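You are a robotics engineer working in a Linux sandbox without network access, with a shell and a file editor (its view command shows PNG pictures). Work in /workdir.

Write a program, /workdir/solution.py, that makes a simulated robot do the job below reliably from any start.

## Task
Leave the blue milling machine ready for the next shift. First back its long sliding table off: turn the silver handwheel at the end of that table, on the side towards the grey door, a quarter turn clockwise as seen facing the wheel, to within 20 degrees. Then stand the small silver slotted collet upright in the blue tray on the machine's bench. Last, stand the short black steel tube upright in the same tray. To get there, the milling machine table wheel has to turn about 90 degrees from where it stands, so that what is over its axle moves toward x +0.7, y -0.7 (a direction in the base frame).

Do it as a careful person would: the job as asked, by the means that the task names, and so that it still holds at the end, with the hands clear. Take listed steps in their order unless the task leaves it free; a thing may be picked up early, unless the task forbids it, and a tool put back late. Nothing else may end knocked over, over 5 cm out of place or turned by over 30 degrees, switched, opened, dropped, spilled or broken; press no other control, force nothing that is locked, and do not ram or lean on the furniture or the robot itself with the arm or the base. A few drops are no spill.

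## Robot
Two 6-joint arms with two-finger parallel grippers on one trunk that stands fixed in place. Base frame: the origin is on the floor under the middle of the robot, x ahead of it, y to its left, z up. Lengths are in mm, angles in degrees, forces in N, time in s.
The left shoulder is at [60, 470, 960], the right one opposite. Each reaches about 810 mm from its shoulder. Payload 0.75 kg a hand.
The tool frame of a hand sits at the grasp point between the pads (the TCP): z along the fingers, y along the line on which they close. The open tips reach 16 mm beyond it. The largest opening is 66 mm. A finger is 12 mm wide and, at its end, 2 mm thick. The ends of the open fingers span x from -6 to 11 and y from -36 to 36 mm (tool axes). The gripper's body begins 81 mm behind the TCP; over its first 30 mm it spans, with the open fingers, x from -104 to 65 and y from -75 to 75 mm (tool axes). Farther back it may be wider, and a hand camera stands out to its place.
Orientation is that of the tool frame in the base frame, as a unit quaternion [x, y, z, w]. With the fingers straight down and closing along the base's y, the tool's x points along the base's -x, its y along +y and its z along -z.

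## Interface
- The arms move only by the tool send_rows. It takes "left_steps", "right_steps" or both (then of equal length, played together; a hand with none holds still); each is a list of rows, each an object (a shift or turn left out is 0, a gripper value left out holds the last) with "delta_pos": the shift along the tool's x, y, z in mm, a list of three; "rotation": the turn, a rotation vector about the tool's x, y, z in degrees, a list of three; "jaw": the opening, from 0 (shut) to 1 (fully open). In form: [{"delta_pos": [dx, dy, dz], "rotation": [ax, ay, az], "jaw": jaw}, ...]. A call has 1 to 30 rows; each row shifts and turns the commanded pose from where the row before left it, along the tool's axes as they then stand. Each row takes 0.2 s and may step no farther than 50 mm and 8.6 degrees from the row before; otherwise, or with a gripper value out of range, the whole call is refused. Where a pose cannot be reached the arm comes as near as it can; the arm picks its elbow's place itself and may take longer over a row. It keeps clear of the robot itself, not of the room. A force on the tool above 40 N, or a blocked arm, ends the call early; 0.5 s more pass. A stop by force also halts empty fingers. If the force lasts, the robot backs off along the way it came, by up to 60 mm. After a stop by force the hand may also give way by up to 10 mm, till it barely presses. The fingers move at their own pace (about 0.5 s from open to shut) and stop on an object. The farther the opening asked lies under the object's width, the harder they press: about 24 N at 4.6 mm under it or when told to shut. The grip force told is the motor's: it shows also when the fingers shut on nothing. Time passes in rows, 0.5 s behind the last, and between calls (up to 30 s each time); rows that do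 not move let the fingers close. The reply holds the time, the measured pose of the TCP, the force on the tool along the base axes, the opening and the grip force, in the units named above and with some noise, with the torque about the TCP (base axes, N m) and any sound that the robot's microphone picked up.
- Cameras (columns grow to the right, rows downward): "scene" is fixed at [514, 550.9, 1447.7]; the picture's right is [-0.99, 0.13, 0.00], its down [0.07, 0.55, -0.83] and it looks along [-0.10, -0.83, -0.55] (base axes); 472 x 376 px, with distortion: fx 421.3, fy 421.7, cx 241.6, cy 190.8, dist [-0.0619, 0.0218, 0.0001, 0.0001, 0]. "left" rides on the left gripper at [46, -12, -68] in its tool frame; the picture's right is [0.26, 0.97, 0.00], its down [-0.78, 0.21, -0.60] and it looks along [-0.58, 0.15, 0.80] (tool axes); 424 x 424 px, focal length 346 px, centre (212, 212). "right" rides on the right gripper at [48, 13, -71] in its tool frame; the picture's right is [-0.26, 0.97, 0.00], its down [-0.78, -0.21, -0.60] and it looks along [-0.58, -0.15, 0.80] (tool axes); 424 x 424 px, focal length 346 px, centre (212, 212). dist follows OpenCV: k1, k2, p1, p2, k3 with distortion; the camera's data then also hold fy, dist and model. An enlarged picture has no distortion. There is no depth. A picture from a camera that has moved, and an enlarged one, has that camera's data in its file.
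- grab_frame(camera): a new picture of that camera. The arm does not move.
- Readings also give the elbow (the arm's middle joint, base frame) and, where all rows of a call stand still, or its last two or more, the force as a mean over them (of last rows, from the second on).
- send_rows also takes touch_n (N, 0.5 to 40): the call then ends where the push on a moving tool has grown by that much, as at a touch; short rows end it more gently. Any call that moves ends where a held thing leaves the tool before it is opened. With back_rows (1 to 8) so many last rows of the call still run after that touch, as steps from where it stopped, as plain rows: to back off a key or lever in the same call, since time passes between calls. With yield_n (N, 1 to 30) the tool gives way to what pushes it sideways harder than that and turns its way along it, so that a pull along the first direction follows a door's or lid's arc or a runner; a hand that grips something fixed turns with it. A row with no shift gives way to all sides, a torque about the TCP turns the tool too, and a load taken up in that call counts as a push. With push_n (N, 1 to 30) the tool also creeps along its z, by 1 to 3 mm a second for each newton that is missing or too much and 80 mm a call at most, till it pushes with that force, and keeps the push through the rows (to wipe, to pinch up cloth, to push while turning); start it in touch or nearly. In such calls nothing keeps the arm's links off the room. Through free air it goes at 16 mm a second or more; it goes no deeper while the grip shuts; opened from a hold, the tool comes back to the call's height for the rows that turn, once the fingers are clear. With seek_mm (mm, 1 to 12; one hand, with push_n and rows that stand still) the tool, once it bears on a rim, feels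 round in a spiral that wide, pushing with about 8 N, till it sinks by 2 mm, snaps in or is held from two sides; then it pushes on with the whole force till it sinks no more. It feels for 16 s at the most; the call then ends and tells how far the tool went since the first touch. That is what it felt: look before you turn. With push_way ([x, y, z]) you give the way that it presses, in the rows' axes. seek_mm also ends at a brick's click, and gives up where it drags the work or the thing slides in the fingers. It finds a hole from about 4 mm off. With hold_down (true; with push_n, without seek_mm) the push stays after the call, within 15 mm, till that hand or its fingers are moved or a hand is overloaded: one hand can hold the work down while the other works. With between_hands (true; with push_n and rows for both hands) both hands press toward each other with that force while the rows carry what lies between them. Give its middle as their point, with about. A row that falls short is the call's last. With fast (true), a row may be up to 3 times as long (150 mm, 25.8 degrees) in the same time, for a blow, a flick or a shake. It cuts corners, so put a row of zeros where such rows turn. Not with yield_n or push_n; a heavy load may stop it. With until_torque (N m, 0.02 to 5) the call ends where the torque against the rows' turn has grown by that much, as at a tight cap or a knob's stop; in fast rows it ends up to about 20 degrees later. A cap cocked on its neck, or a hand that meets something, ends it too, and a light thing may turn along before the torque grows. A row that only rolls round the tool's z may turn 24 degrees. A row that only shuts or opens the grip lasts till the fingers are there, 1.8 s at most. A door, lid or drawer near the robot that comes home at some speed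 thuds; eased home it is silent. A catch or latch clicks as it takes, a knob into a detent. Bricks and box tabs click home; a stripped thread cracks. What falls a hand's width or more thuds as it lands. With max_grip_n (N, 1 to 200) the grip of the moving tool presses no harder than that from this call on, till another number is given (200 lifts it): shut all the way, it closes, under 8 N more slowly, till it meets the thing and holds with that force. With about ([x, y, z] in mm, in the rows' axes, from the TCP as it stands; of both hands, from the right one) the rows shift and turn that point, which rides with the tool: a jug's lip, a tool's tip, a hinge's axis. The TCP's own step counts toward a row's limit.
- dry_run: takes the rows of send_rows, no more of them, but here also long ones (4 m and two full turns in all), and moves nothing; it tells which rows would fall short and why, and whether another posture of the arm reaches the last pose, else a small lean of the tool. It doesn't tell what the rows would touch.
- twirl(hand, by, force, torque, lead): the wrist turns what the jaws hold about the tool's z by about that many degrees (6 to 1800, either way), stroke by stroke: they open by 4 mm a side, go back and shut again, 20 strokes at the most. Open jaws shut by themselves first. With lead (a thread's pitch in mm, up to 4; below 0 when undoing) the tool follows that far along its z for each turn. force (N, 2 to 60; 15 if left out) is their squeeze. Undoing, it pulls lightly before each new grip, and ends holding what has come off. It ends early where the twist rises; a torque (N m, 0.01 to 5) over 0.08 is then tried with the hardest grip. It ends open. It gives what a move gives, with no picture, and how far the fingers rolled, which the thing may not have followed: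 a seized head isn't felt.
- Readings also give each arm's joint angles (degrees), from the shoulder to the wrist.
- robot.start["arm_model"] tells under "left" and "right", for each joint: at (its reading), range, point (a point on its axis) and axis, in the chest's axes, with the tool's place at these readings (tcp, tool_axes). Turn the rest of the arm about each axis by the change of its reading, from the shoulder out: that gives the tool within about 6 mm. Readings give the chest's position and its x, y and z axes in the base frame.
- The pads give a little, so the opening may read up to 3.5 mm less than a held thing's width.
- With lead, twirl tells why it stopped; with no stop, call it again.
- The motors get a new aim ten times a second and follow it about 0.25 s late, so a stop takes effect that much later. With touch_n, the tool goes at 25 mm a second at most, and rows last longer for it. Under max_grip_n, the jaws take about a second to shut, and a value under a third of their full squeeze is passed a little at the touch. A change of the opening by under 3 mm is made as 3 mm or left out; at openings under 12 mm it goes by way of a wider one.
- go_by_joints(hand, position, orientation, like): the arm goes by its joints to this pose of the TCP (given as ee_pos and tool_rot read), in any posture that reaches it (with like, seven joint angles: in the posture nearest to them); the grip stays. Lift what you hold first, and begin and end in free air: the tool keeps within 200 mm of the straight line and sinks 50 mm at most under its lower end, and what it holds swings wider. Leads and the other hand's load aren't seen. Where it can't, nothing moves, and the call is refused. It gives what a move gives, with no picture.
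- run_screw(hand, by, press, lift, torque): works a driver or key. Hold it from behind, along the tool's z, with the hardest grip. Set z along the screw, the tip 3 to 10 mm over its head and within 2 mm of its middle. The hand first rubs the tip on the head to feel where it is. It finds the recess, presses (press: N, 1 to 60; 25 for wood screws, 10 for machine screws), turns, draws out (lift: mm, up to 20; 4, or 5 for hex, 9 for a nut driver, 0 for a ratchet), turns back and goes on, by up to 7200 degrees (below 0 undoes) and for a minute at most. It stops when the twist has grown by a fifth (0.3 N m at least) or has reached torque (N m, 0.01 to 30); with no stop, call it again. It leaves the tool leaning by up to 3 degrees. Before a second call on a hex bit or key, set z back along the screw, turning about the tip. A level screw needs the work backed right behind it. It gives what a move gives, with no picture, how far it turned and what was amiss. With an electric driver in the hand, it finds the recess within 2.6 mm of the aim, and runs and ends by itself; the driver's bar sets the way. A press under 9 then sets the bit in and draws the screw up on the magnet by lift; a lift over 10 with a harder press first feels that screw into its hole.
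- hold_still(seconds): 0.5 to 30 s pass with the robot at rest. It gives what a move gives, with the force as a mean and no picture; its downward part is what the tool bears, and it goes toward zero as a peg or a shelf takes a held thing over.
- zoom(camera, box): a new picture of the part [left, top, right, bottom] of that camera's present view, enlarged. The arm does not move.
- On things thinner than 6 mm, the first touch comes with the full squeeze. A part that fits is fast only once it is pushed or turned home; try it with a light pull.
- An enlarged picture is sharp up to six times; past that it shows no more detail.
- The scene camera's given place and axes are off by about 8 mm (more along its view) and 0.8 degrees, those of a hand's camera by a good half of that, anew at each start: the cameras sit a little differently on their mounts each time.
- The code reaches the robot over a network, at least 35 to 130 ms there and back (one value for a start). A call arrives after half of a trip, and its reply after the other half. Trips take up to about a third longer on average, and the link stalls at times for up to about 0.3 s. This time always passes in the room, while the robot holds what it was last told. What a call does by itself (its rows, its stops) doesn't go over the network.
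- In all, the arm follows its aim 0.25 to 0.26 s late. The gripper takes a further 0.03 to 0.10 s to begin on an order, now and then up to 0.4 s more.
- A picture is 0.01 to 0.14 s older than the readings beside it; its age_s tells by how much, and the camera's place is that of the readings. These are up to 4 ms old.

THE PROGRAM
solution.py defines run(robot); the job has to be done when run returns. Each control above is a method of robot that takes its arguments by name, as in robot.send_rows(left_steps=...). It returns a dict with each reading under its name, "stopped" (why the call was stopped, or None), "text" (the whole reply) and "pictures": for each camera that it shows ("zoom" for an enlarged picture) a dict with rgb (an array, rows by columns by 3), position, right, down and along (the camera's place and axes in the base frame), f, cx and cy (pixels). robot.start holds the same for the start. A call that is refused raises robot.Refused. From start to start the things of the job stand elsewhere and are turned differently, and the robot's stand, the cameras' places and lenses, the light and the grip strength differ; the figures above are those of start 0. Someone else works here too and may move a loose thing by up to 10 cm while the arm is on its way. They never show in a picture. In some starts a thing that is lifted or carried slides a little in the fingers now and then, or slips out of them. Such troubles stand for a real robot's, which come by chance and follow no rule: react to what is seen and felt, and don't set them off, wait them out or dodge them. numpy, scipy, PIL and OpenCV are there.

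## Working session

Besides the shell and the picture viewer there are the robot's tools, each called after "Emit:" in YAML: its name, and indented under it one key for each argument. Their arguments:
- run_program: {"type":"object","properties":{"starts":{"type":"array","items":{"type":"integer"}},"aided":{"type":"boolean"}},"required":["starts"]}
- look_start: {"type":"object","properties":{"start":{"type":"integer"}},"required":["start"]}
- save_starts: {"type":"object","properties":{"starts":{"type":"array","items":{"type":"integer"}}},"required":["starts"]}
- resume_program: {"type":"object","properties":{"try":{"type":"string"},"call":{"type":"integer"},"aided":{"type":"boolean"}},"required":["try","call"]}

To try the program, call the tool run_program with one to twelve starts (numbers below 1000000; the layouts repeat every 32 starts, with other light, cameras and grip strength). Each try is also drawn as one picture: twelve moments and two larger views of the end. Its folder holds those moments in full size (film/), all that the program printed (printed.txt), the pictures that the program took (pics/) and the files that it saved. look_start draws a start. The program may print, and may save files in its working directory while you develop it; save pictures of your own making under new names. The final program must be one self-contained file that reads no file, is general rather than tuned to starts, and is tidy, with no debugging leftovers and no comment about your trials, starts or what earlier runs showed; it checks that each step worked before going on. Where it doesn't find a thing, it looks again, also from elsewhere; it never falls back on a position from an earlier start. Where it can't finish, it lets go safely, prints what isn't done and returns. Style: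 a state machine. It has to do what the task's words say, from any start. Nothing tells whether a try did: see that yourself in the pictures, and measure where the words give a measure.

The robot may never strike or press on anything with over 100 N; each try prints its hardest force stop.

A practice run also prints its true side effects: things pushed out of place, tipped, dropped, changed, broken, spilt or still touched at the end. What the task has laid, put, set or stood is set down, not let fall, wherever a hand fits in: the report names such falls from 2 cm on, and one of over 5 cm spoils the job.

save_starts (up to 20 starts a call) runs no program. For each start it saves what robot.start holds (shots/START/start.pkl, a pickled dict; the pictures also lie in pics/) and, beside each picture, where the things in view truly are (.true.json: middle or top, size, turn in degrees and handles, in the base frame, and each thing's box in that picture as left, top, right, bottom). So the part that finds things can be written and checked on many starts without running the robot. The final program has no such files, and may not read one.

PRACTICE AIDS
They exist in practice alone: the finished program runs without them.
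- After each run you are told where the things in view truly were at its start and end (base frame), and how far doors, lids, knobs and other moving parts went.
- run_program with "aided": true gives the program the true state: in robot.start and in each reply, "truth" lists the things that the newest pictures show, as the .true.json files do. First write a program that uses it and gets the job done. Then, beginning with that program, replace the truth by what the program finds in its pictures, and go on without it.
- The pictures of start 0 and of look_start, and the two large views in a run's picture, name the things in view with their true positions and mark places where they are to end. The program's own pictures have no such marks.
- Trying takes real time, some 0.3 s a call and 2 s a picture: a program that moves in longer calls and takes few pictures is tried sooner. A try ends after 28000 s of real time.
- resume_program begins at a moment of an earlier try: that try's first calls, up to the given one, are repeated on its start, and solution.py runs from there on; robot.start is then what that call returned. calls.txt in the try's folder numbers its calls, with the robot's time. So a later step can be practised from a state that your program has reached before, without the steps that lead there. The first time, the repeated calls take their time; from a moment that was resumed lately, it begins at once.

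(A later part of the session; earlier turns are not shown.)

View /workdir/runs/036_start258/film.png

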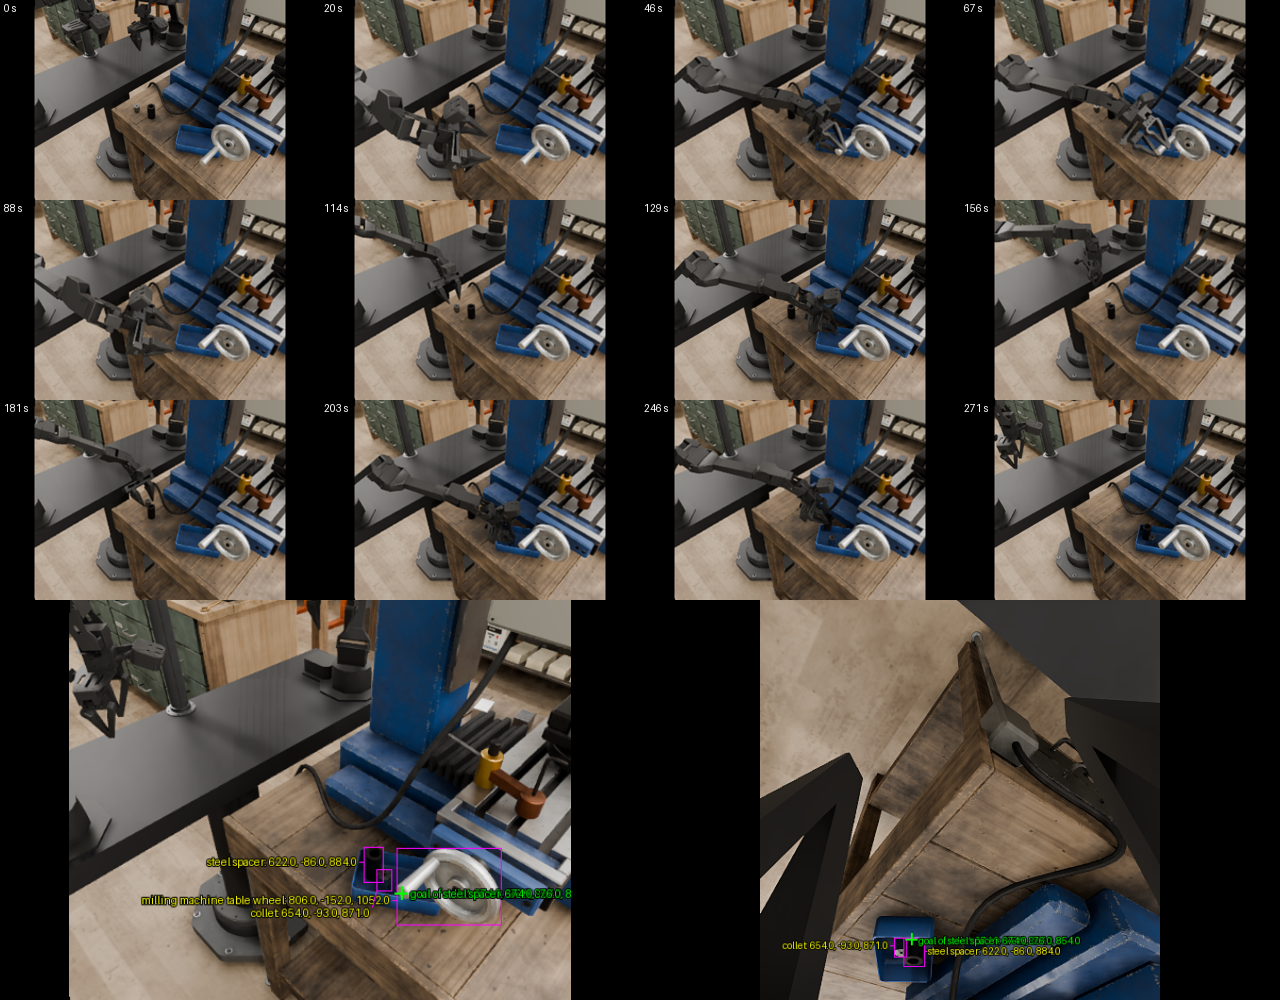

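```bash
cd /workdir/dev; cat build.sh; ./build.sh; wc -l ../solution.py; awk 'length>120' ../solution.py | wc -l; sed -n 1,520p ../solution.py
```

```text
#!/bin/sh
cd /workdir/dev; cat p1_geom.py p2_vision.py p3_models.py p4_find.py p5_arm.py p6_room.py p7_plan.py p8_job.py "$@" > ../solution.py; python -m pyflakes ../solution.py 2>/dev/null || python -m py_compile ../solution.py
1828 ../solution.py
0
import enum
import functools
import itertools
from collections import Counter, namedtuple

import cv2
import numpy as np
from scipy.spatial import ConvexHull
from scipy.spatial.transform import Rotation

UP = np.array([0.0, 0.0, 1.0])


# ---------------------------------------------------------------- geometry

def unit(v):
    v = np.asarray(v, float)
    return v / (np.linalg.norm(v, axis=-1, keepdims=True) + 1e-12)


def turn(vector_deg):
    return Rotation.from_rotvec(vector_deg, degrees=True).as_matrix()


def turn_of(matrix):
    return Rotation.from_matrix(matrix).as_rotvec(degrees=True)


def pose(at=(0, 0, 0), axes=np.eye(3)):
    result = np.eye(4)
    result[:3, :3], result[:3, 3] = axes, at
    return result


def place(frame, points):
    return np.asarray(points, float) @ frame[:3, :3].T + frame[:3, 3]


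def poses(places, axes):
    result = np.tile(np.eye(4), (len(places), 1, 1))
    result[:, :3, :3], result[:, :3, 3] = axes, places
    return result


def carried(frames, points):
    """The points placed by each of the frames."""
    return np.einsum("nij,kj->nki", frames[:, :3, :3], points) + frames[:, None, :3, 3]


def inverse(frame):
    return pose(-frame[:3, 3] @ frame[:3, :3], frame[:3, :3].T)


def nudged(frame, shift=(0, 0, 0), spin=(0, 0, 0)):
    """The frame shifted, and turned about its own origin, along the outer axes."""
    return pose(frame[:3, 3] + shift, turn(spin) @ frame[:3, :3])


def aim(azimuth, pitch):
    """Axes whose z points straight down at pitch 0, and level toward the azimuth at pitch 90."""
    return turn([0, 0, azimuth]) @ turn([0, 180 - pitch, 0])


def heading(v):
    return np.degrees(np.arctan2(v[1], v[0]))


def angle_between(a, b):
    return np.degrees(np.arccos(np.clip(unit(a) @ unit(b), -1, 1)))


def gap(a, b):
    """The distance between the origins of two frames."""
    return np.linalg.norm(a[:3, 3] - b[:3, 3])


def circle(radius, z, count=32):
    a = np.linspace(0, 2 * np.pi, count, endpoint=False)
    return np.c_[radius * np.cos(a), radius * np.sin(a), np.full(count, float(z))]


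def rounded_rectangle(half_x, half_y, radius, z):
    a = np.radians([q * 90 + k * 22.5 for q in range(4) for k in range(5)])
    signs = np.repeat([[1, 1], [-1, 1], [-1, -1], [1, -1]], 5, axis=0)
    xy = signs * [half_x - radius, half_y - radius] + radius * np.c_[np.cos(a), np.sin(a)]
    return np.c_[xy, np.full(len(a), float(z))]


def block(xs, ys, zs, chamfer=0.0):
    corners = np.array(list(itertools.product(xs, ys, zs)), float)
    if not chamfer:
        return corners
    inward = np.sign(corners.mean(0) - corners) * chamfer
    return np.vstack([corners + inward * (1 - np.eye(3)[k]) for k in range(3)])


class Solid:
    """A convex body, given by its corners."""

    def __init__(self, *corners):
        self.corners = np.vstack(corners)
        self.planes = np.unique(ConvexHull(self.corners).equations.round(5), axis=0)

    def distance(self, points):
        """How far the points lie outside (never more than they truly do)."""
        return (points @ self.planes[:, :3].T + self.planes[:, 3]).max(-1)

    def hides(self, points, eye, skin=1.0):
        at_point = points @ self.planes[:, :3].T + self.planes[:, 3] + skin
        at_eye = self.planes[:, :3] @ eye + self.planes[:, 3] + skin
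        crossing = at_point / (at_point - at_eye + 1e-9)
        enter = np.where(at_point > 0, np.where(at_eye > 0, 2, crossing), 0).max(1)
        leave = np.where((at_point <= 0) & (at_eye > 0), crossing, 1).min(1)
        return enter < leave

    def outline(self, eye):
        """The closed chain of corners that bounds the body as seen from the eye."""
        rays = self.corners - eye
        plane = self.planes[np.argmax(self.planes[:, :3] @ eye + self.planes[:, 3]), :3]
        across = unit(np.cross(plane, [0.31, 0.53, 0.79]))
        flat = rays @ np.c_[across, np.cross(plane, across)] / np.maximum(-rays @ plane, 1e-3)[:, None]
        return self.corners[cv2.convexHull(flat.astype(np.float32), returnPoints=False).ravel()]


class Balls:
    """A body made of balls."""

    def __init__(self, centres, radii):
        self.centres, self.radii = centres, radii

    def hides(self, points, eye, skin=1.0):
        rays, offsets = points - eye, self.centres - eye
        share = np.clip(rays @ offsets.T / (rays ** 2).sum(1)[:, None], 0, 1)
        return (np.linalg.norm(offsets - share[..., None] * rays[:, None], axis=-1) < self.radii - skin).any(1)


# ---------------------------------------------------------------- pictures and edge models

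DARK, BRIGHT, BLUE, ANY = range(4)      # what the inner side of an edge looks like
DIRECTIONS = 16

Edges = namedtuple("Edges", "points tangents outward kinds")
Fit = namedtuple("Fit", "pose camera score share")


def chain(corners, kind, spacing, inside, closed=True):
    """Evenly spaced edge samples along a chain of corners; `inside` is a point on its inner side."""
    corners = np.asarray(corners, float)
    if closed:
        corners = np.vstack([corners, corners[:1]])
    steps = np.diff(corners, axis=0)
    ends = np.cumsum(np.linalg.norm(steps, axis=1))
    count = max(int(round(ends[-1] / spacing)), 2)
    along = (np.arange(count) + 0.5) * ends[-1] / count
    k = np.searchsorted(ends, along)
    tangents = unit(steps[k])
    points = corners[k + 1] - tangents * (ends[k] - along)[:, None]
    return Edges(points, tangents, unit(points - inside), np.full(count, kind))


def contour(solid, kind, spacing, eye):
    return chain(solid.outline(eye), kind, spacing, solid.corners.mean(0))


def joined(parts):
    return Edges(*(np.concatenate(field) for field in zip(*parts)))


def only(edges, keep):
    return Edges(*(field[keep] for field in edges))


def together(*parts):
    """One model made of (model, frame) pairs."""
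    def model(eye):
        found = [(part(place(inverse(frame), eye)), frame) for part, frame in parts]
        return joined([Edges(place(frame, edges.points), edges.tangents @ frame[:3, :3].T,
                             edges.outward @ frame[:3, :3].T, edges.kinds) for edges, frame in found])
    return model


def in_sight(edges, solids, eye):
    for solid in solids:
        edges = only(edges, ~solid.hides(edges.points, eye))
    return edges


class View:
    """A picture with its camera, able to find and fit edge models.

    A model is a function from the eye's place in the thing's frame to the edges seen from there.
    Screens are (frame, solids) pairs that may stand between the camera and a thing; `robot` holds the robot's own.
    A hand's camera is uncertain about the `tool` that carries it.
    """

    def __init__(self, picture, camera=None, robot=(), tool=None):
        self.camera = given_camera(picture) if camera is None else camera
        self.robot, self.screens = list(robot), list(robot)
        self.pivot = (self.camera if tool is None else tool)[:3, 3]
        self.f, self.centre = picture["f"], np.array([picture["cx"] - 0.5, picture["cy"] - 0.5])
        self.rgb = picture["rgb"]
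        if picture.get("dist") is not None:
            lens = np.array([[self.f, 0, self.centre[0]], [0, self.f, self.centre[1]], [0, 0, 1]])
            real = lens.copy()
            real[1, 1] = picture.get("fy", self.f)
            self.rgb = cv2.undistort(self.rgb, real, np.array(picture["dist"], float), None, lens)
        self.size = np.array(self.rgb.shape[1::-1])
        smooth = cv2.GaussianBlur(self.rgb.astype(np.float32), (0, 0), 0.8)
        self.light = np.log(smooth.mean(2) + 15)
        self.blue = (smooth[..., 2] - smooth[..., 0]) / (smooth.sum(2) + 40)
        self.slopes = np.dstack([cv2.Sobel(layer, cv2.CV_32F, dx, 1 - dx, scale=gain / 8)
                                 for layer, gain in ((self.light, 1), (self.blue, 2)) for dx in (1, 0)])
        self.maps = {}

    def behind(self, screens):
        self.screens = self.robot + list(screens)
        return self

    def move_to(self, camera):
        """Takes the camera, and the hand that it sees, to where it was found to be."""
        change = camera @ inverse(self.camera)
        self.camera, self.pivot = camera, place(change, self.pivot)
        self.robot = [(change @ frame, solids) for frame, solids in self.robot]

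    def pixels(self, points, camera=None):
        local = place(inverse(self.camera if camera is None else camera), points)
        return self.centre + self.f * local[..., :2] / np.maximum(local[..., 2:], 1.0)

    def ray(self, pixel):
        return self.camera[:3, :3] @ np.r_[(pixel - self.centre) / self.f, 1]

    def scale(self, point):
        """Pixels to the mm at the point."""
        return self.f / max((point - self.camera[:3, 3]) @ self.camera[:3, 2], 20.0)

    def shifted(self, frame, shift):
        """The frame moved across the view so that its image moves by the shift."""
        return nudged(frame, self.camera[:3, :2] @ shift / self.scale(frame[:3, 3]))

    def shows(self, pixels, margin=3):
        return ((pixels >= margin) & (pixels < self.size - 1 - margin)).all(-1)

    def project(self, model, frame, camera):
        """The model's edges that the picture can show: points, pixels, normals, kinds and their share."""
        eye = camera[:3, 3]
        edges = model(place(inverse(frame), eye))
        points = place(frame, edges.points)
        pixels = self.pixels(points, camera)
        along = unit(self.pixels(points + edges.tangents @ frame[:3, :3].T * 0.2, camera) - pixels)
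        out = self.pixels(points + edges.outward @ frame[:3, :3].T * 0.2, camera) - pixels
        normals = np.c_[along[:, 1], -along[:, 0]]
        normals *= np.where((normals * out).sum(1) < 0, -1, 1)[:, None]
        keep = self.shows(pixels) & ((points - eye) @ camera[:3, 2] > 20)
        for where, solids in self.screens:
            local = inverse(where)
            for solid in solids:
                keep[keep] = ~solid.hides(place(local, points[keep]), place(local, eye), skin=0)
        return points[keep], pixels[keep], normals[keep], edges.kinds[keep], keep.sum() / max(len(keep), 1)

    @staticmethod
    def response(slopes, normals, kinds):
        """The slope across an edge, in the sense that its kind expects, and how well its direction agrees."""
        light = slopes[..., 0] * normals[..., 0] + slopes[..., 1] * normals[..., 1]
        blue = slopes[..., 2] * normals[..., 0] + slopes[..., 3] * normals[..., 1]
        across = np.choose(kinds, [light, -light, -blue, np.hypot(light, blue)])
        light, blue = np.hypot(slopes[..., 0], slopes[..., 1]), np.hypot(slopes[..., 2], slopes[..., 3])
        whole = np.choose(kinds, [light, light, blue, np.hypot(light, blue)])
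        across = np.maximum(across, 0)
        return across, (across / (whole + 1e-6)) ** 6 * across / (across + 0.025)

    def evidence(self, kind, direction, pad):
        key = kind, direction % (DIRECTIONS // 2 if kind == ANY else DIRECTIONS), pad
        if key not in self.maps:
            a = direction * 2 * np.pi / DIRECTIONS
            agreement = self.response(self.slopes, np.float32([np.cos(a), np.sin(a)]), kind)[1]
            spread = cv2.dilate(agreement, np.ones((3, 3), np.uint8))
            self.maps[key] = np.pad(cv2.blur(spread, (3, 3)), pad)
        return self.maps[key]

    def scan(self, model, frame, reach, least_share=0.3):
        """Slides the model's image by up to `reach` pixels; gives the best score and its shift."""
        _, pixels, normals, kinds, share = self.project(model, frame, self.camera)
        if share < least_share or len(pixels) < 12:
            return 0.0, np.zeros(2)
        pad = 128
        reach = int(min(reach, pad))
        directions = np.round(np.arctan2(normals[:, 1], normals[:, 0]) * DIRECTIONS / (2 * np.pi)).astype(int)
        total = np.zeros((2 * reach + 1,) * 2, np.float32)
        for (u, v), kind, direction in zip(np.round(pixels).astype(int) + pad - reach, kinds, directions):
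            total += self.evidence(kind, direction, pad)[v:v + 2 * reach + 1, u:u + 2 * reach + 1]
        _, best, _, at = cv2.minMaxLoc(total)
        return best / len(pixels) * share ** 0.25, np.array(at, float) - reach

    def fit(self, model, frame, thing_sd, camera_sd=(0,) * 6, toward=None, reaches=(6, 4, 3, 3, 2, 2)):
        """Moves the thing and the camera, within their (mm, degree) uncertainties, onto the picture's edges.

        The thing's turns count about its own axes. It first makes the thing look as it would in the frame `toward`.
        """
        sd = np.r_[thing_sd, camera_sd].astype(float)
        state, camera, current, quality = np.zeros(12), self.camera, frame, np.zeros(0)
        for reach in (() if toward is None else (0, 0)) + tuple(reaches):
            points, pixels, normals, kinds, share = self.project(model, current, camera)
            if len(points) < 10:
                return Fit(frame, self.camera, 0.0, 0.0)
            if reach:
                gaps, quality = self.nearest_edges(pixels, normals, kinds, reach)
            else:
                wanted = self.pixels(place(toward @ inverse(current), points))
                gaps, quality = ((wanted - pixels) * normals).sum(1), np.ones(len(points))
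            local = place(inverse(camera), points)
            pull = np.c_[normals, -(normals * local[:, :2]).sum(1) / local[:, 2]] * self.f / local[:, 2:]
            pull = pull @ camera[:3, :3].T
            jacobian = np.c_[pull, np.radians(np.cross(points - current[:3, 3], pull)) @ frame[:3, :3],
                             -pull, -np.radians(np.cross(points - self.pivot, pull))] * sd
            step, tolerance = np.zeros(12), max(reach / 3, 0.7) if reach else 1.5
            for k in range(5):
                miss = (gaps - jacobian @ step) / tolerance * (k > 0 and reach > 0)
                weights = quality / (1 + miss ** 2 / 2) ** 2 / tolerance ** 2 * min(1, 40 / len(points))
                step = np.linalg.solve(jacobian.T @ (jacobian * weights[:, None]) + np.eye(12),
                                       jacobian.T @ (gaps * weights) - state)
            state += step
            change = state * sd
            current = nudged(frame, change[:3], frame[:3, :3] @ change[3:6])
            camera = pose(self.pivot + change[6:9], turn(change[9:])) @ pose(-self.pivot) @ self.camera
        agreement = quality * (np.abs(gaps - jacobian @ step) < 1.5)
        return Fit(current, camera, float(agreement.mean()), share)

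    def nearest_edges(self, pixels, normals, kinds, reach):
        offsets = np.arange(-reach - 0.5, reach + 0.75, 0.5)
        spots = (pixels[:, None] + offsets[:, None] * normals[:, None]).astype(np.float32)
        slopes = cv2.remap(self.slopes, spots[..., 0], spots[..., 1], cv2.INTER_LINEAR)
        across, agreement = self.response(slopes, normals[:, None], kinds[:, None])
        before, middle, after = across[:, :-2], across[:, 1:-1], across[:, 2:]
        merit = agreement[:, 1:-1] * ((middle >= before) & (middle > after))
        k = np.argmax(merit * (1 - 0.4 * (offsets[1:-1] / reach) ** 2), axis=1)
        i = np.arange(len(k))
        bend = np.minimum(before[i, k] - 2 * middle[i, k] + after[i, k], -1e-6)
        between = np.clip((before[i, k] - after[i, k]) / (2 * bend), -1, 1)
        return offsets[k + 1] + 0.5 * between, merit[i, k]


def given_camera(picture):
    axes = np.c_[picture["right"], picture["down"], picture["along"]]
    return pose(picture["position"], Rotation.from_matrix(axes).as_matrix())


# ---------------------------------------------------------------- the mill, its bench and the loose things
# The mill's frame: on the floor under the wheel's hub, y along the axle into the table, z up.

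BENCH_Z = 850.0
BENCH_END = ((-518.0, 40.0), (-46.0, 330.0))        # the part of the bench top that faces the robot
HUB = pose((0, 0, 1050), turn([90, 0, 0]))          # the wheel's frame: z out of its face, y up
CRANK_ARM, CRANK_RADIUS, CRANK_END = 46.0, 10.3, 78.0

FOOT = Solid(block((-419, 19), (160, 260), (852, 905), 10))
BASE = Solid(block((-458, 60), (246, 560), (852, 945), 10))
COLUMN = Solid(block((-440, -270), (329, 470), (900, 1700), 9))
BELLOWS = Solid(block((-275, -90), (310, 520), (945, 1000)))
TABLE = Solid(block((-90, 100), (71, 724), (1019, 1079)))
BRACKET = Solid(block((-81, 91), (44, 70), (1020, 1069), 5))
CABINET = Solid(block((-148, 48), (200, 305), (1305, 1560)))
RIM = Solid(circle(55, -7), circle(57.2, -2), circle(57.2, 4.5), circle(53, 9))
CRANK = Solid(*(circle(radius, z, 20) + [CRANK_ARM, 0, 0]
                for radius, z in ((7.5, 12), (CRANK_RADIUS, CRANK_END - 1.3), (8.6, CRANK_END))))
WHEEL = Solid(place(HUB, RIM.corners))
MILL_SOLIDS = (FOOT, BASE, COLUMN, BELLOWS, TABLE, BRACKET, CABINET, WHEEL)
CABLE = np.array([(-113, 228, 1305), (-126, 209, 1223), (-148, 180, 1156), (-170, 147, 1089), (-191, 128, 1020),
                  (-214, 115, 961), (-245, 106, 912), (-288, 108, 872), (-332, 122, 857), (-382, 142, 856),
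                  (-431, 167, 857), (-490, 194, 863), (-525, 200, 858)], float)
CABLE_RADIUS = 7.0
CABLE_BALLS = Balls(chain(CABLE, ANY, 8, UP, closed=False).points, CABLE_RADIUS + 1)

TRAY_HALF, TRAY_HEIGHT, TRAY_WALL, TRAY_FLOOR = np.array([80.0, 50.0]), 39.5, 3.0, 4.5
TRAY = Solid(rounded_rectangle(*TRAY_HALF, 11, 3), rounded_rectangle(*TRAY_HALF, 11, TRAY_HEIGHT))
TRAY_WALLS = [Solid(block((k * 77, k * 80), (-48, 48), (0, TRAY_HEIGHT))) for k in (1, -1)] + \
             [Solid(block((-78, 78), (k * 47, k * 50), (0, TRAY_HEIGHT))) for k in (1, -1)]
COLLET_BODY = Solid(circle(12.1, 17, 24), circle(12.1, -2, 24), circle(8.8, -17, 24))
TUBE_BODY = Solid(circle(15.1, 30), circle(15.1, -30))


def dark_line(start, end, facing, width, spacing):
    start, end = np.array(start, float), np.array(end, float)
    side = unit(np.cross(end - start, facing)) * width / 2
    return joined([chain([start + s, end + s], DARK, spacing, (start + end) / 2, closed=False) for s in (side, -side)])


GROOVES = joined([dark_line((x, -25, BENCH_Z), (x, 150, BENCH_Z), UP, 3.4, 10) for x in -375.3 + 143.8 * np.arange(4)]
                 + [dark_line((-515, -29.8, BENCH_Z), (190, -29.8, BENCH_Z), UP, 3.4, 15)])
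WHEEL_FACE = joined([chain(circle(radius, z), kind, spacing, UP * z) for radius, z, kind, spacing
                     in ((46, 9.5, ANY, 8), (39.5, 0.5, DARK, 10), (14, 7, ANY, 5), (4.9, 10, DARK, 3))])
CRANK_FACE = chain(circle(8.6, CRANK_END) + [CRANK_ARM, 0, 0], ANY, 3, (CRANK_ARM, 0, CRANK_END))


def rim_edges(eye):
    return joined([contour(RIM, ANY, 6, eye)] + [WHEEL_FACE] * int(unit(eye)[2] > 0.3))


def wheel_edges(eye):
    crank = contour(CRANK, ANY, 2, eye)
    return joined([in_sight(rim_edges(eye), [CRANK], eye), only(crank, crank.points[:, 2] > 14)]
                  + [CRANK_FACE] * int(eye[2] > CRANK_END + 15))


def table_end_edges(eye):
    edges = joined([contour(BRACKET, BLUE, 9, eye), contour(TABLE, ANY, 15, eye)])
    edges = in_sight(only(edges, edges.points[:, 1] < 250), (WHEEL, BRACKET, TABLE), eye)
    return joined([edges, in_sight(together((rim_edges, HUB))(eye), (BRACKET, TABLE), eye)])


def mill_edges(eye):
    parts = [GROOVES] + [contour(solid, BLUE, 12, eye) for solid in (FOOT, BASE, COLUMN)]
    return joined([in_sight(joined(parts), MILL_SOLIDS, eye), table_end_edges(eye)])


def wheel_frame(angle):
    """The wheel's frame on the mill with x toward its crank; the angle counts anticlockwise as seen facing it."""
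    return HUB @ pose(axes=turn(UP * angle))


TRAY_INNER_RIM = chain(rounded_rectangle(*(TRAY_HALF - TRAY_WALL), 8, TRAY_HEIGHT), DARK, 8, UP * TRAY_HEIGHT)
TRAY_OUTER_RIM = chain(rounded_rectangle(*TRAY_HALF, 11, TRAY_HEIGHT), BRIGHT, 8, UP * TRAY_HEIGHT)


def tray_edges(eye):
    near = (np.cross(TRAY_OUTER_RIM.tangents, UP) * (eye - TRAY_OUTER_RIM.points)).sum(1) > 0
    return joined([contour(TRAY, BLUE, 4, eye), TRAY_INNER_RIM, only(TRAY_OUTER_RIM, near)])


SLOT_SIDES = circle(1, 0, 6)
COLLET_FACE = joined([chain(circle(2.4, 17), DARK, 1.5, UP * 17)]
                     + [dark_line(side * 3.5 + UP * 17, side * 11.5 + UP * 17, UP, 1.1, 2.7) for side in SLOT_SIDES])
COLLET_SLOTS = [dark_line(side * 12.2 + UP * 17, side * 12.2 - UP * 8, side, 1.1, 3.5) for side in SLOT_SIDES]
COLLET_RIM = chain(circle(12.1, 17), ANY, 2.5, UP * 17)
COLLET_FOOT = chain(circle(8.8, -17), ANY, 2.5, UP * -17)
TUBE_BORE = chain(circle(9, 30), DARK, 3, UP * 30)
TUBE_RIM = chain(circle(15.1, 30), BRIGHT, 4, UP * 30)


def near_side(rim, eye):
    return only(rim, (rim.outward * (eye - rim.points)).sum(1) > 0)


def collet_edges(eye):
    parts = [contour(COLLET_BODY, ANY, 2, eye)]
    if unit(eye - UP * 17)[2] > 0.2:
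        parts += [COLLET_FACE, near_side(COLLET_RIM, eye)]
    if unit(eye + UP * 17)[2] < -0.2:
        parts.append(near_side(COLLET_FOOT, eye))
    return joined(parts + [slot for side, slot in zip(SLOT_SIDES, COLLET_SLOTS) if unit(eye - side * 12) @ side > 0.3])


def tube_edges(eye):
    outline = contour(TUBE_BODY, DARK, 2.5, eye)
    for end in (1, -1):
        if unit(eye * [1, 1, end] - UP * 30)[2] > 0.04:
            face = joined([TUBE_BORE, near_side(TUBE_RIM, eye)])
            return joined([outline._replace(kinds=np.where(outline.points[:, 2] * end > 29.9, ANY, DARK)),
                           face._replace(points=face.points * [1, 1, end])])
    return outline


# A thing's frame lies in its middle, with z toward its top. It is gripped at the height `hold` in that frame.
# `spins` are the turns about z that look different; `ends` are the turns about x that leave it the same.
Thing = namedtuple("Thing", "name radius height hold body edges spins ends")
COLLET = Thing("collet", 12.0, 34.0, 8.0, COLLET_BODY, collet_edges, (0, 12, 24, 36, 48), (0,))
TUBE = Thing("tube", 16.0, 60.0, 12.0, TUBE_BODY, tube_edges, (0,), (0, 180))


def fingers(opening, padding=0.0):
    """The two fingers in the tool's frame."""
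    tip = block((-2 - padding, 8 + padding), (-0.4 - padding, 1.2 + padding), (15 + padding,))
    root = np.array([(-21, 4.7, -40), (19.4, 4.7, -40), (19.4, 24.6, -40), (-21, 15, -40)])
    if padding:
        root = np.vstack([block((-27, 27), (3.5, 28), (-44,)), block((-30, 30), (5, 30), (-64,))])
    return [Solid((np.vstack([tip, root]) + [0, opening / 2, 0]) * [1, k, 1]) for k in (1, -1)]


def finger_edges(opening):
    solids = fingers(opening)

    def model(eye):
        edges = joined([contour(solid, DARK, 1.0, eye) for solid in solids])
        return only(edges, edges.points[:, 2] > -20)
    return model


# ---------------------------------------------------------------- finding things in a picture

SCENE_CAMERA_SD = (8, 8, 8, 0.8, 0.8, 0.8)
HAND_CAMERA_SD = (4, 4, 4, 2, 2, 2)
NO_FIT = Fit(None, None, 0.0, 0.0)
AT_HUB = pose(HUB[:3, 3])


def slid(view, frame, shift):
    """The frame moved level so that its origin's image moves by the shift."""
    eye, ray = view.camera[:3, 3], view.ray(view.pixels(frame[:3, 3]) + shift)
    if abs(ray[2]) < 0.1:
        return frame
    return pose(eye + ray * (frame[2, 3] - eye[2]) / ray[2], frame[:3, :3])


def best_apart(scored, count, distance, angle=360.0):
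    """The best of (score, frame) pairs, leaving out those that repeat a better one."""
    chosen = []
    for score, frame in sorted(scored, key=lambda pair: -pair[0]):
        if score > 0 and all(np.linalg.norm(frame[:3, 3] - other[:3, 3]) > distance
                             or np.linalg.norm(turn_of(frame[:3, :3].T @ other[:3, :3])) > angle for other in chosen):
            chosen.append(frame)
            if len(chosen) == count:
                break
    return chosen


def best_fit(fits, least_share=0.0):
    return max((fit for fit in fits if fit.share >= least_share), key=lambda fit: fit.score, default=NO_FIT)


def track(view, model, frames, reach, thing_sd, camera_sd=(0,) * 6, least_share=0.3):
    """The best fit of a thing that is within `reach` mm of where the frames, which differ in spin, have it."""
```

```bash
cd /workdir; sed -n 520,1020p solution.py
```

```text
    """The best fit of a thing that is within `reach` mm of where the frames, which differ in spin, have it."""
    origin = frames[0][:3, 3]
    ray = origin - view.camera[:3, 3]
    count = int(reach / np.linalg.norm(ray) / 0.035 + 0.5)
    scored = []
    for frame, k in itertools.product(frames, range(-count, count + 1)):
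        guess = nudged(frame, ray * 0.035 * k)
        score, shift = view.scan(model, guess, reach * view.scale(origin), least_share)
        scored.append((score, view.shifted(guess, shift)))
    return best_fit([view.fit(model, pose(origin, found[:3, :3]), thing_sd, camera_sd, found, (9, 6, 4, 3, 3, 2, 2))
                     for found in best_apart(scored, 4, 3, 10)], least_share)


def search(view, model, guesses, reach, thing_sd, keep=6, angle=360.0, least_share=0.45):
    """Scans within `reach` mm of each guess, fits the most promising and gives the best fit."""
    scored = []
    for guess in guesses:
        if view.shows(view.pixels(guess[:3, 3]), -reach * view.scale(guess[:3, 3])):
            score, shift = view.scan(model, guess, reach * view.scale(guess[:3, 3]), least_share)
            scored.append((score, slid(view, guess, shift)))
    fits = []
    for frame in best_apart(scored, keep, 8, angle):
        _, shift = view.scan(model, frame, 8, least_share)
        fits.append(view.fit(model, frame, thing_sd, toward=view.shifted(frame, shift)))
    return best_fit(fits, least_share)


def shows_much_of(view, mill):
    """Whether the view shows so many of the mill's edges that clutter cannot pass for them."""
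    return len(view.project(mill_edges, mill, view.camera)[0]) >= 200


def find_mill(view, shoulders, camera_sd):
    """The mill's pose, searched wherever an arm could reach both its wheel and its bench."""
    scored = []
    for x, y in itertools.product(range(200, 1100, 80), range(-1000, 1001, 80)):
        hub = np.array([x, y, HUB[2, 3]])
        if not view.shows(view.pixels(hub), -20) or min(np.linalg.norm(hub - s) for s in shoulders) > 950:
            continue
        for yaw in range(0, 360, 10):
            mill = pose((x, y, 0), turn([0, 0, yaw]))
            if min(np.linalg.norm(place(mill, (-350, 60, BENCH_Z)) - s) for s in shoulders) < 800 \
                    and place(mill, (-100, 400, 0))[0] > 300:
                score, shift = view.scan(table_end_edges, mill, 50 * view.scale(hub))
                scored.append((score, slid(view, mill @ AT_HUB, shift) @ inverse(AT_HUB)))
    rescored = []
    for mill in [mill for mill in best_apart(scored, 80, 30, 12) if shows_much_of(view, mill)][:16]:
        for yaw in range(-8, 9, 2):
            guess = nudged(mill, spin=(0, 0, yaw))
            score, shift = view.scan(mill_edges, guess, 10, 0.15)
            rescored.append((score, slid(view, guess @ AT_HUB, shift) @ inverse(AT_HUB)))
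    fits = [view.fit(mill_edges, mill, (30, 30, 0, 0, 0, 3), camera_sd, reaches=(8, 6, 5, 4, 3, 3, 2, 2))
            for mill in best_apart(rescored, 6, 10, 1.5)]
    return best_fit(fit for fit in fits if shows_much_of(view, fit.pose))


def crank_angle(mill, wheel):
    return heading((inverse(mill @ HUB) @ wheel)[:3, 0])


def find_wheel(view, mill, angles, reach):
    """The fit of the wheel within `reach` mm of where the mill has it, with its crank near one of the angles."""
    thing_sd = (reach / 4, reach / 4, 0, 0, 0, 8)
    rim = track(view, rim_edges, [mill @ HUB], reach, thing_sd, HAND_CAMERA_SD)
    if rim is NO_FIT:
        return NO_FIT
    hub, scored = place(view.camera @ inverse(rim.camera), rim.pose[:3, 3]), []
    for angle, tilt, yaw in itertools.product(angles, (-4, 0, 4), (-4, 0, 4)):
        guess = pose(hub, mill[:3, :3] @ turn([tilt, 0, yaw]) @ wheel_frame(angle)[:3, :3])
        score, shift = view.scan(wheel_edges, guess, 6)
        scored.append((score, view.shifted(guess, shift)))
    return best_fit(view.fit(wheel_edges, mill @ wheel_frame(crank_angle(mill, found)), thing_sd, HAND_CAMERA_SD, found)
                    for found in best_apart(scored, 10, 5, 7))


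def bench_spots(step):
    """Places on the free top of the bench's end, in the mill's frame."""
    (x0, x1), (y0, y1) = BENCH_END
    spots = np.array(list(itertools.product(np.arange(x0 + step / 2, x1, step),
                                            np.arange(y0 + step / 2, y1, step), [BENCH_Z])))
    return spots[np.minimum(FOOT.distance(spots + UP * 20), BASE.distance(spots + UP * 20)) > -step / 2]


def find_tray(view, mill):
    guesses = [mill @ pose(spot, turn([0, 0, yaw])) for spot in bench_spots(70) if spot[1] < 160
               for yaw in range(0, 180, 6)]
    return search(view, tray_edges, guesses, 45, (15, 15, 1, 0.5, 0.5, 5), angle=4, least_share=0.3)


def spun(thing, frame):
    return [frame @ pose(axes=turn([0, 0, spin])) for spin in thing.spins]


def standing(thing, foot, end=0):
    return pose(foot + UP * thing.height / 2, turn([end, 0, 0]))


def lying(thing, foot, azimuth):
    """The thing on its side, with its top toward the azimuth."""
    return pose(foot + UP * thing.body.corners[:, 0].max(), aim(azimuth, 90))


def on_its_side(frame):
    return abs(frame[2, 2]) < 0.9


def find_thing(view, thing, feet, enough):
    """The best fit of the thing near one of the feet's places: upright or, if that scores too little, fallen."""
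    guesses = [frame for foot in feet for frame in spun(thing, standing(thing, foot))]
    upright = search(view, thing.edges, guesses, 45, (10, 10, 2, 1, 1, 10), angle=10)
    if upright.score >= enough or view.scale(feet[0]) < 0.8:
        return upright
    guesses = [lying(thing, foot, azimuth) for foot in feet for azimuth in range(0, 360 // len(thing.ends), 15)]
    guesses += [standing(thing, foot, 180) for foot in feet if 180 not in thing.ends]
    rough = search(view, thing.edges, guesses, 45, (10, 10, 2, 4, 4, 8), keep=12, angle=20, least_share=0.75)
    if rough.pose is None:
        return upright
    either_way = [spun(thing, rough.pose @ pose(axes=turn([end, 0, 0]))) for end in (0, 180)]
    return best_fit([upright] + [track(view, thing.edges, frames, 3, (5, 5, 2, 4, 4, 4), least_share=0.75)
                                 for frames in either_way])


# ---------------------------------------------------------------- the arms
# Joints: swing about the upright, rise of the upper arm, elbow (0 is straight), forearm twist, wrist bend, roll.

FULL_OPENING = 66.0
PAD = np.array([2.5, 0.0, 4.0])         # where a thing's axis should cross between the pads, in the tool's frame
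REST = (220, 0, 140), 0                 # place from the shoulder, and pitch, of a hand at rest
LOOKOUT = (215, 0, 270), 15             # and of one that looks round
JOINT_RANGE = np.array([(-110, 14, 18, -150, 14, -160), (110, 135, 150, 150, 118, 160)], float)
JOINT_LAG = np.array([(0.1, -0.1, -0.7, -1.2, -0.4, 0.4),       # command minus reading of a joint that falls
                      (0.4, 2.2, 0.1, -0.9, 0.05, 0.7)])        # and of one that grows
JOINT_GIVE = np.array([1.0, 1.0, 1.0, 3.0, 3.0, 3.0])           # how soft the joints are against each other
FOREARM_RADII, UPPER_ARM_RADII = (72, 58, 46, 38, 38, 38), (45, 45, 45, 55)     # of balls along the links


class Setback(Exception):
    """A step did not work; the state machine decides how to go on."""


def tool_at(point, axes):
    return pose(point - axes @ PAD, axes)


def backed(tool, distance):
    return tool @ pose(UP * -distance)


def raised(frame, height):
    return pose(UP * height) @ frame


def link_axes(swing, slope):
    """Axes of a link with z along it, for arrays of its swing and of its slope above the level."""
    return turn(np.outer(swing, UP)) @ turn(np.outer(90 - slope, (0, 1, 0)))


@functools.cache
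def hand_balls(side, opening):
    """The hand as balls (x, y, z, radius) in the tool's frame."""
    camera_y = 14 if side == "right" else -14
    balls = [(54, camera_y, -80, 15), (38, camera_y, -88, 12), (-82, 7, -121, 25), (-82, -7, -121, 25),
             (-48, 0, -125, 16), (-18, 0, -90, 22), (18, 0, -90, 22), (0, 0, -122, 33), (0, 0, -160, 37),
             (0, 0, -200, 38)] + [(0, y, -82, 21) for y in (-60, -35, 35, 60)]
    for back, k, edge in itertools.product((2, 12, 25, 40, 57, 72), (1, -1), (1, -1)):
        radius = max(0.8 + 0.165 * back, 2.5)
        half_width = 5 + 0.3 * min(back, 62) - 0.7 * radius
        balls.append((3 - 0.06 * back + edge * half_width, k * (opening / 2 + 0.8 + 0.25 * back), 15 - back, radius))
    return np.array(balls, float)


class Arm:
    """One arm. Tool poses given to it and taken from it are true ones: the readings corrected by what was seen."""

    def __init__(self, robot, side):
        start = robot.start
        self.robot, self.side = robot, side
        points = np.array(start["arm_model"][side]["point"])
        self.shoulder = points[1] + start["chest position"]
        self.upper, self.fore = np.linalg.norm(points[3] - points[1]), np.linalg.norm(points[5] - points[3])
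        self.hand = np.linalg.norm(start["arm_model"][side]["tcp"] - points[5])
        self.take_readings(start)
        self.command, self.lag = self.reading, JOINT_LAG.copy()
        self.given_mount = inverse(self.reading) @ given_camera(start["pictures"][side])
        self.mount, self.finger_pictures = self.given_mount, []
        self.error = np.eye(4)
        self.first_azimuth = self.azimuth(self.reading[:3, 3])

    def take_readings(self, reply):
        axes = Rotation.from_quat(reply[self.side + "_tool_rot"]).as_matrix()
        self.reading = pose(reply[self.side + "_ee_pos"], axes)
        self.opening = reply[self.side + "_opening"]
        self.gripping = self.opening > 5 and reply[self.side + "_grasp_force"] > 4

    @property
    def tool(self):
        return self.reading @ self.error

    @property
    def posture(self):
        return self.solve(self.reading)[0]

    @property
    def stretched(self):
        """Whether the elbow is so straight that the joints' friction alone can read as a force that stops the arm."""
        return self.posture[2] < 45

    def azimuth(self, point):
        return heading(point - self.shoulder)

    def drawn_in(self, azimuth, offset, pitch):
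        return pose(self.shoulder + turn(UP * azimuth) @ offset, aim(azimuth, pitch))

    def solve(self, readings):
        readings = np.reshape(readings, (-1, 4, 4))
        span = readings[:, :3, 3] - self.hand * readings[:, :3, 2] - self.shoulder
        length = np.linalg.norm(span, axis=1)
        spread = (self.upper ** 2 + length ** 2 - self.fore ** 2) / (2 * self.upper * length)
        fold = (length ** 2 - self.upper ** 2 - self.fore ** 2) / (2 * self.upper * self.fore)
        swing, rise, elbow = np.degrees([np.arctan2(span[:, 1], span[:, 0]),
                                         np.arcsin(span[:, 2] / length) + np.arccos(np.clip(spread, -1, 1)),
                                         np.arccos(np.clip(fold, -1, 1))])
        wrist = link_axes(swing, rise - elbow).transpose(0, 2, 1) @ readings[:, :3, :3]
        return np.c_[swing, rise, elbow, np.degrees(np.c_[np.arctan2(wrist[:, 1, 2], wrist[:, 0, 2]),
                                                          np.arccos(np.clip(wrist[:, 2, 2], -1, 1)),
                                                          np.arctan2(wrist[:, 2, 1], -wrist[:, 2, 0])])]

    def joints(self, tools):
        return self.solve(np.asarray(tools) @ inverse(self.error))

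    def forward(self, joints):
        """Readings, elbows and wrists for an array of joint angles."""
        swing, rise, elbow, twist, bend, roll = np.reshape(joints, (-1, 6)).T
        forearm = link_axes(swing, rise - elbow)
        axes = forearm @ link_axes(twist, 90 - bend) @ turn(np.outer(roll, UP))
        elbows = self.shoulder + self.upper * link_axes(swing, rise)[:, :, 2]
        wrists = elbows + self.fore * forearm[:, :, 2]
        return poses(wrists + self.hand * axes[:, :, 2], axes), elbows, wrists

    def strain(self, joints):
        """How awkward each posture is: high with a straight elbow or wrist, infinite out of range."""
        _, rise, elbow, twist, bend, roll = joints.T
        strain = (34 / (elbow + 1)) ** 3 + (18 / (bend + 1)) ** 3 + (twist / 130) ** 2 + (roll / 150) ** 4
        out = self.upper * np.cos(np.radians(rise)) + self.fore * np.cos(np.radians(rise - elbow))
        possible = ((joints > JOINT_RANGE[0]) & (joints < JOINT_RANGE[1])).all(1) & (out > 120)
        return np.where(possible, strain + 3 * np.maximum(1 - out / 230, 0), np.inf)

    def balls(self, joints, opening):
        """True tool poses, and centres and radii of balls that cover the hand and the links, for each posture."""
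        readings, elbows, wrists = self.forward(joints)
        tools, hand = readings @ self.error, hand_balls(self.side, round(opening))
        links = [elbows + (wrists - elbows) * k / 6 for k in range(6)]
        links += [self.shoulder + (elbows - self.shoulder) * k / 4 for k in range(4)]
        centres = np.concatenate([carried(tools, hand[:, :3]), np.stack(links, axis=1)], axis=1)
        return tools, centres, np.r_[hand[:, 3], FOREARM_RADII, UPPER_ARM_RADII]

    def body(self, joints=None):
        _, centres, radii = self.balls(self.posture if joints is None else joints, self.opening)
        return Balls(centres[0], radii)

    def swing(self, start, end, spacing=22.0, degrees=5.5):
        """Postures from one posture to another, with every joint moving evenly."""
        tools = self.forward(np.linspace(start, end, 5))[0]
        length = np.linalg.norm(np.diff(tools[:, :3, 3], axis=0), axis=1).max() * 4
        angle = np.linalg.norm(turn_of(tools[1:, :3, :3] @ tools[:-1, :3, :3].transpose(0, 2, 1)), axis=1).max() * 4
        count = int(max(length / spacing, angle / degrees, np.abs(end - start).max() / degrees / 1.5)) + 1
        return np.linspace(start, end, count + 1)[1:]

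    def straight(self, goal, spacing):
        """Postures that take the tool to the goal on a straight line."""
        start = self.tool
        shift, twist = (goal - start)[:3, 3], turn_of(goal[:3, :3] @ start[:3, :3].T)
        count = int(max(np.linalg.norm(shift) / spacing, np.linalg.norm(twist) / 3)) + 1
        share = np.arange(1, count + 1)[:, None] / count
        return self.joints(poses(start[:3, 3] + share * shift, turn(share * twist) @ start[:3, :3]))

    def send(self, rows, **options):
        reply = self.robot.send_rows(**{self.side + "_steps": rows}, **options)
        self.take_readings(reply)
        return reply

    def play(self, path, push=0.0, learn=True):
        """Takes the joints along the path, leading each by its lag. Gives why it ended early, or None."""
        last = self.solve(self.command)[0]
        lead, leads, commands = last - self.posture, [], []
        for step, joints, extra in zip(np.diff(path, axis=0, prepend=[self.posture]), path,
                                       np.broadcast_to(push, np.shape(path))):
            lead = np.clip(lead + 12 * step, *self.lag)
            leads.append(lead)
            commands += list(self.swing(last, joints + lead + extra, 42, 8))
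            last = commands[-1]
        commands = self.forward(commands + [last])[0]
        for first in range(0, len(commands), 30):
            rows = []
            for command in commands[first:first + 30]:
                step = inverse(self.command) @ command
                rows.append({"delta_pos": step[:3, 3].tolist(), "rotation": turn_of(step[:3, :3]).tolist()})
                self.command = command
            reply = self.send(rows)
            if reply["stopped"]:
                self.command = self.reading
                return reply["stopped"]
            if "short by" in reply["text"]:
                nearest = np.argmin(np.linalg.norm(path - self.posture, axis=1))
                self.command = self.forward(self.posture + leads[nearest])[0][0]
                return "out of reach"
        if learn:
            miss = np.clip(path[-1] - self.posture, -1, 1)
            dragged = np.abs(self.lag - lead) < 0.02
            self.lag += np.where(dragged, 0.7, 0.4) * miss * dragged.any(0)
            self.lag[1] = np.maximum(self.lag[1], self.lag[0] + 0.1)
        return None

    def can_glide(self, goal, spacing=9.0):
        path = self.straight(goal, spacing)
        return path[:, 2].min() > 8 and np.abs(np.diff(path, axis=0, prepend=[self.posture])).max() < 45

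    def glide(self, goal, spacing=9.0, learn=True):
        if not self.can_glide(goal, spacing):
            raise Setback("the %s arm cannot go there on a straight line" % self.side)
        return self.play(self.straight(goal, spacing), learn=learn)

    def heave(self, height):
        """Raises the hand by a swing from the shoulder, with the elbow kept as it is."""
        reach = np.linalg.norm((self.tool[:3, 3] - self.shoulder)[:2])
        self.play(self.swing(self.posture, self.posture + [0, np.degrees(height / reach), 0, 0, 0, 0]))

    def forget_lag(self):
        """Drops what was learnt about the joints' lag, which is wrong if the hand was held up."""
        self.lag = JOINT_LAG.copy()

    def relax(self):
        """Takes the push out of the joints, so that friction alone holds them."""
        lead = self.solve(self.command)[0] - self.posture
        self.play([self.posture], push=self.lag.mean(0) - np.clip(lead, *self.lag), learn=False)

    def leaning(self, joints, direction):
        """The lead of the joints that pushes the tool along the direction, for each mm that it would give."""
        tips = self.forward(np.vstack([joints, joints + 0.1 * np.eye(6)]))[0][:, :3, 3]
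        leverage = (tips[1:] - tips[0]) @ direction / 0.1
        return JOINT_GIVE * leverage / (JOINT_GIVE @ leverage ** 2)

    def set_jaws(self, opening, squeeze=200):
        rows = [{"jaw": float(np.clip(opening / FULL_OPENING, 0, 1))}] + [{"delta_pos": [0, 0, 0]}] * 2
        if self.send(rows, max_grip_n=squeeze)["stopped"]:
            self.command = self.reading

    def picture(self):
        return self.robot.grab_frame(camera=self.side)["pictures"][self.side]

    def view(self, picture):
        """The picture as a view from where the camera truly is."""
        self.reading = given_camera(picture) @ inverse(self.given_mount)
        if len(self.finger_pictures) < 6 and self.opening > FULL_OPENING - 1.5:
            self.calibrate_mount(picture)
        return View(picture, self.tool @ self.mount, [(self.tool, fingers(self.opening, 1.5))], self.tool)

    def adopt(self, camera):
        """Learns the hand's error from where its camera was found to be."""
        self.error = inverse(self.reading) @ camera @ inverse(self.mount)

    def calibrate_mount(self, picture):
        """Finds how the camera sits on the hand from where it sees the fingertips.

        Only the fingers stay dark in all pictures, so the brightest of them, pixel by pixel, shows their outline.
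        """
        self.finger_pictures.append(picture["rgb"].max(2, keepdims=True))
        brightest = np.max(self.finger_pictures, axis=0)
        outline = np.maximum(brightest, 0.55 * np.median(brightest)).repeat(3, axis=2)
        view, model = View({**picture, "rgb": outline}, self.given_mount), finger_edges(self.opening)
        guesses = [pose(self.given_mount[:3, 2] * depth) for depth in np.arange(-22, 22, 0.7)]
        (_, shift), guess = max(((view.scan(model, guess, 70), guess) for guess in guesses), key=lambda s: s[0][0])
        guess = nudged(guess, self.given_mount[:3, :2] @ shift / view.scale(place(guess, UP * 10)))
        fit = view.fit(model, guess, (3, 3, 3, 0.5, 0.5, 0.5), reaches=(8, 6, 4, 3, 2, 2))
        if fit.score > 0.5:
            self.mount = inverse(fit.pose) @ self.given_mount


# ---------------------------------------------------------------- what is where, and the ways through it

STAND = np.array([(-200, -610, 0), (180, 610, 835)], float)
BENCH = np.array([(-518, -46, 0), (200, 950, BENCH_Z)], float)
TRAY_BOTTOM = np.array([(*-TRAY_HALF, 0), (*TRAY_HALF, TRAY_FLOOR)])
MILL_BOXES = np.array([(s.corners.min(0), s.corners.max(0)) for s in MILL_SOLIDS] + [
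    ((-25, 0, 1025), (25, 50, 1075)),           # the wheel's shaft
    ((-105, 130, 1079), (40, 230, 1160)),       # the tool clamped on the table
    ((-172, 185, 1110), (-90, 215, 1125)),      # its rod
    ((-125, 260, 945), (130, 560, 1170)),       # the saddle and the vice
    ((-275, 280, 1300), (100, 520, 1700)),      # the head
], float)
MARGIN = 25.0                           # room wanted on the way
GRAZE = 3.0                             # by how much the balls may overstate the hand


def to_boxes(points, boxes):
    beyond = np.maximum(boxes[:, 0] - points[..., None, :], points[..., None, :] - boxes[:, 1])
    return (np.linalg.norm(np.maximum(beyond, 0), axis=-1) + np.minimum(beyond.max(-1), 0)).min(-1)


def to_line(points, corners):
    steps, offsets = np.diff(corners, axis=0), points[..., None, :] - corners[:-1]
    share = np.clip((offsets * steps).sum(-1) / (steps ** 2).sum(-1), 0, 1)
    return np.linalg.norm(offsets - share[..., None] * steps, axis=-1).min(-1)


def to_cylinder(points, radius, low, high):
    across = np.hypot(points[..., 0], points[..., 1]) - radius
    along = np.maximum(low - points[..., 2], points[..., 2] - high)
    return np.hypot(np.maximum(across, 0), np.maximum(along, 0)) + np.minimum(np.maximum(across, along), 0)


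def to_tray_walls(points):
    beyond = np.abs(points[..., :2]) - (TRAY_HALF - 11)
    across = np.linalg.norm(np.maximum(beyond, 0), axis=-1) + np.minimum(beyond.max(-1), 0) - 11
    across = np.abs(across + TRAY_WALL / 2) - TRAY_WALL / 2
    above = points[..., 2] - TRAY_HEIGHT
    return np.where(above > 0, np.hypot(np.maximum(across, 0), above), across)


Load = namedtuple("Load", "thing grip")     # grip: the thing's frame in the tool's frame
Stage = namedtuple("Stage", "joints opening load", defaults=[None])


class Room:
    """The present belief about the mill, the crank, the tray and the loose things."""

    def __init__(self, arms):
        self.arms = arms
        self.mill = self.crank = self.tray = None
        self.things = {}
        self.vain_poses = []                # tool poses in which the present thing could not be taken or set down
        self.scene_error = np.eye(4)        # takes the scene camera from its given place to its true one

    def shift(self, change):
        self.mill, self.scene_error = change @ self.mill, change @ self.scene_error
        self.tray = None if self.tray is None else change @ self.tray
        self.things = {thing: change @ frame for thing, frame in self.things.items()}

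    def in_tray(self, point):
        return self.tray is not None and (np.abs(place(inverse(self.tray), point)[:2]) < TRAY_HALF).all()

    def off_bench(self, points):
        """How far outside the bench's outline the points are; below zero over the bench."""
        return to_boxes(place(inverse(self.mill), points)[..., :2], BENCH[None, :, :2])

    def has_place_for(self, frame, leave_out):
        """Whether something can be there: on the bench, and not inside something else."""
        return self.off_bench(frame[:3, 3]) < 0 and self.distance(frame[:3, 3], leave_out) > 5

    def stands_in_tray(self, thing):
        frame = self.things[thing]
        return self.in_tray(frame[:3, 3]) and max(frame[2, 2] * np.cos(np.radians(thing.ends))) > 0.95

    def failures(self, tools):
        """How often the hand has failed in a pose like each of these."""
        return sum((np.linalg.norm((tools - vain)[:, :3] / [0.45, 0.45, 0.45, 70], axis=(1, 2)) < 1)
                   for vain in self.vain_poses)

    def put(self, what, frame, eye):
        """Notes where the tray or a thing was seen from the eye, and rests it on what lies under it."""
        at, level = frame[:3, 3], turn(UP * heading(frame[:3, 0]))
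        if what == "tray":
            self.tray = pose((*at[:2], BENCH_Z), level)
            return
        axes = frame[:3, :3] if on_its_side(frame) else level @ turn([180 * (frame[2, 2] < 0), 0, 0])
        if on_its_side(frame) and len(what.ends) > 1 and what in self.things:
            last = self.things[what]
            top = last[:3, 2] if on_its_side(last) else at - last[:3, 3]        # it falls away from its foot
            axes = axes @ turn([180 * (top @ axes[:, 2] < 0), 0, 0])
        height = BENCH_Z + TRAY_FLOOR * self.in_tray(at) - (what.body.corners @ axes[2]).min()
        self.things[what] = pose(at + (eye - at) * (height - at[2]) / (eye - at)[2], axes)

    def screens(self, leave_out=()):
        """What may stand between a camera and what it looks at."""
        screens = [(self.mill, MILL_SOLIDS + (CABLE_BALLS,))]
        if self.tray is not None and "tray" not in leave_out:
            screens.append((self.tray, TRAY_WALLS))
        return screens + [(frame, [thing.body]) for thing, frame in self.things.items() if thing not in leave_out]

    def hidden(self, point, eyes, leave_out=()):
        """Whether the point is hidden from each of the eyes."""
        return np.any([solid.hides(place(inverse(where), eyes), place(inverse(where), point))
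                       for where, solids in self.screens(leave_out) for solid in solids], axis=0)

    def distance(self, points, leave_out=()):
        """From the points to everything except the robot and what things rest on."""
        on_mill = place(inverse(self.mill), points)
        result = np.minimum(to_boxes(on_mill, MILL_BOXES), to_line(on_mill, CABLE) - CABLE_RADIUS)
        if "crank" not in leave_out:
            if self.crank is None:
                frame, radius = HUB, CRANK_ARM + CRANK_RADIUS
            else:
                frame, radius = wheel_frame(self.crank) @ pose((CRANK_ARM, 0, 0)), CRANK_RADIUS
            result = np.minimum(result, to_cylinder(place(inverse(frame), on_mill), radius, 0, CRANK_END))
        if self.tray is not None and "tray" not in leave_out:
            result = np.minimum(result, to_tray_walls(place(inverse(self.tray), points)))
        for thing, frame in self.things.items():
            if thing not in leave_out:
                local = place(inverse(frame), points)
                result = np.minimum(result, to_cylinder(local, thing.radius, -thing.height / 2, thing.height / 2))
        return result
```

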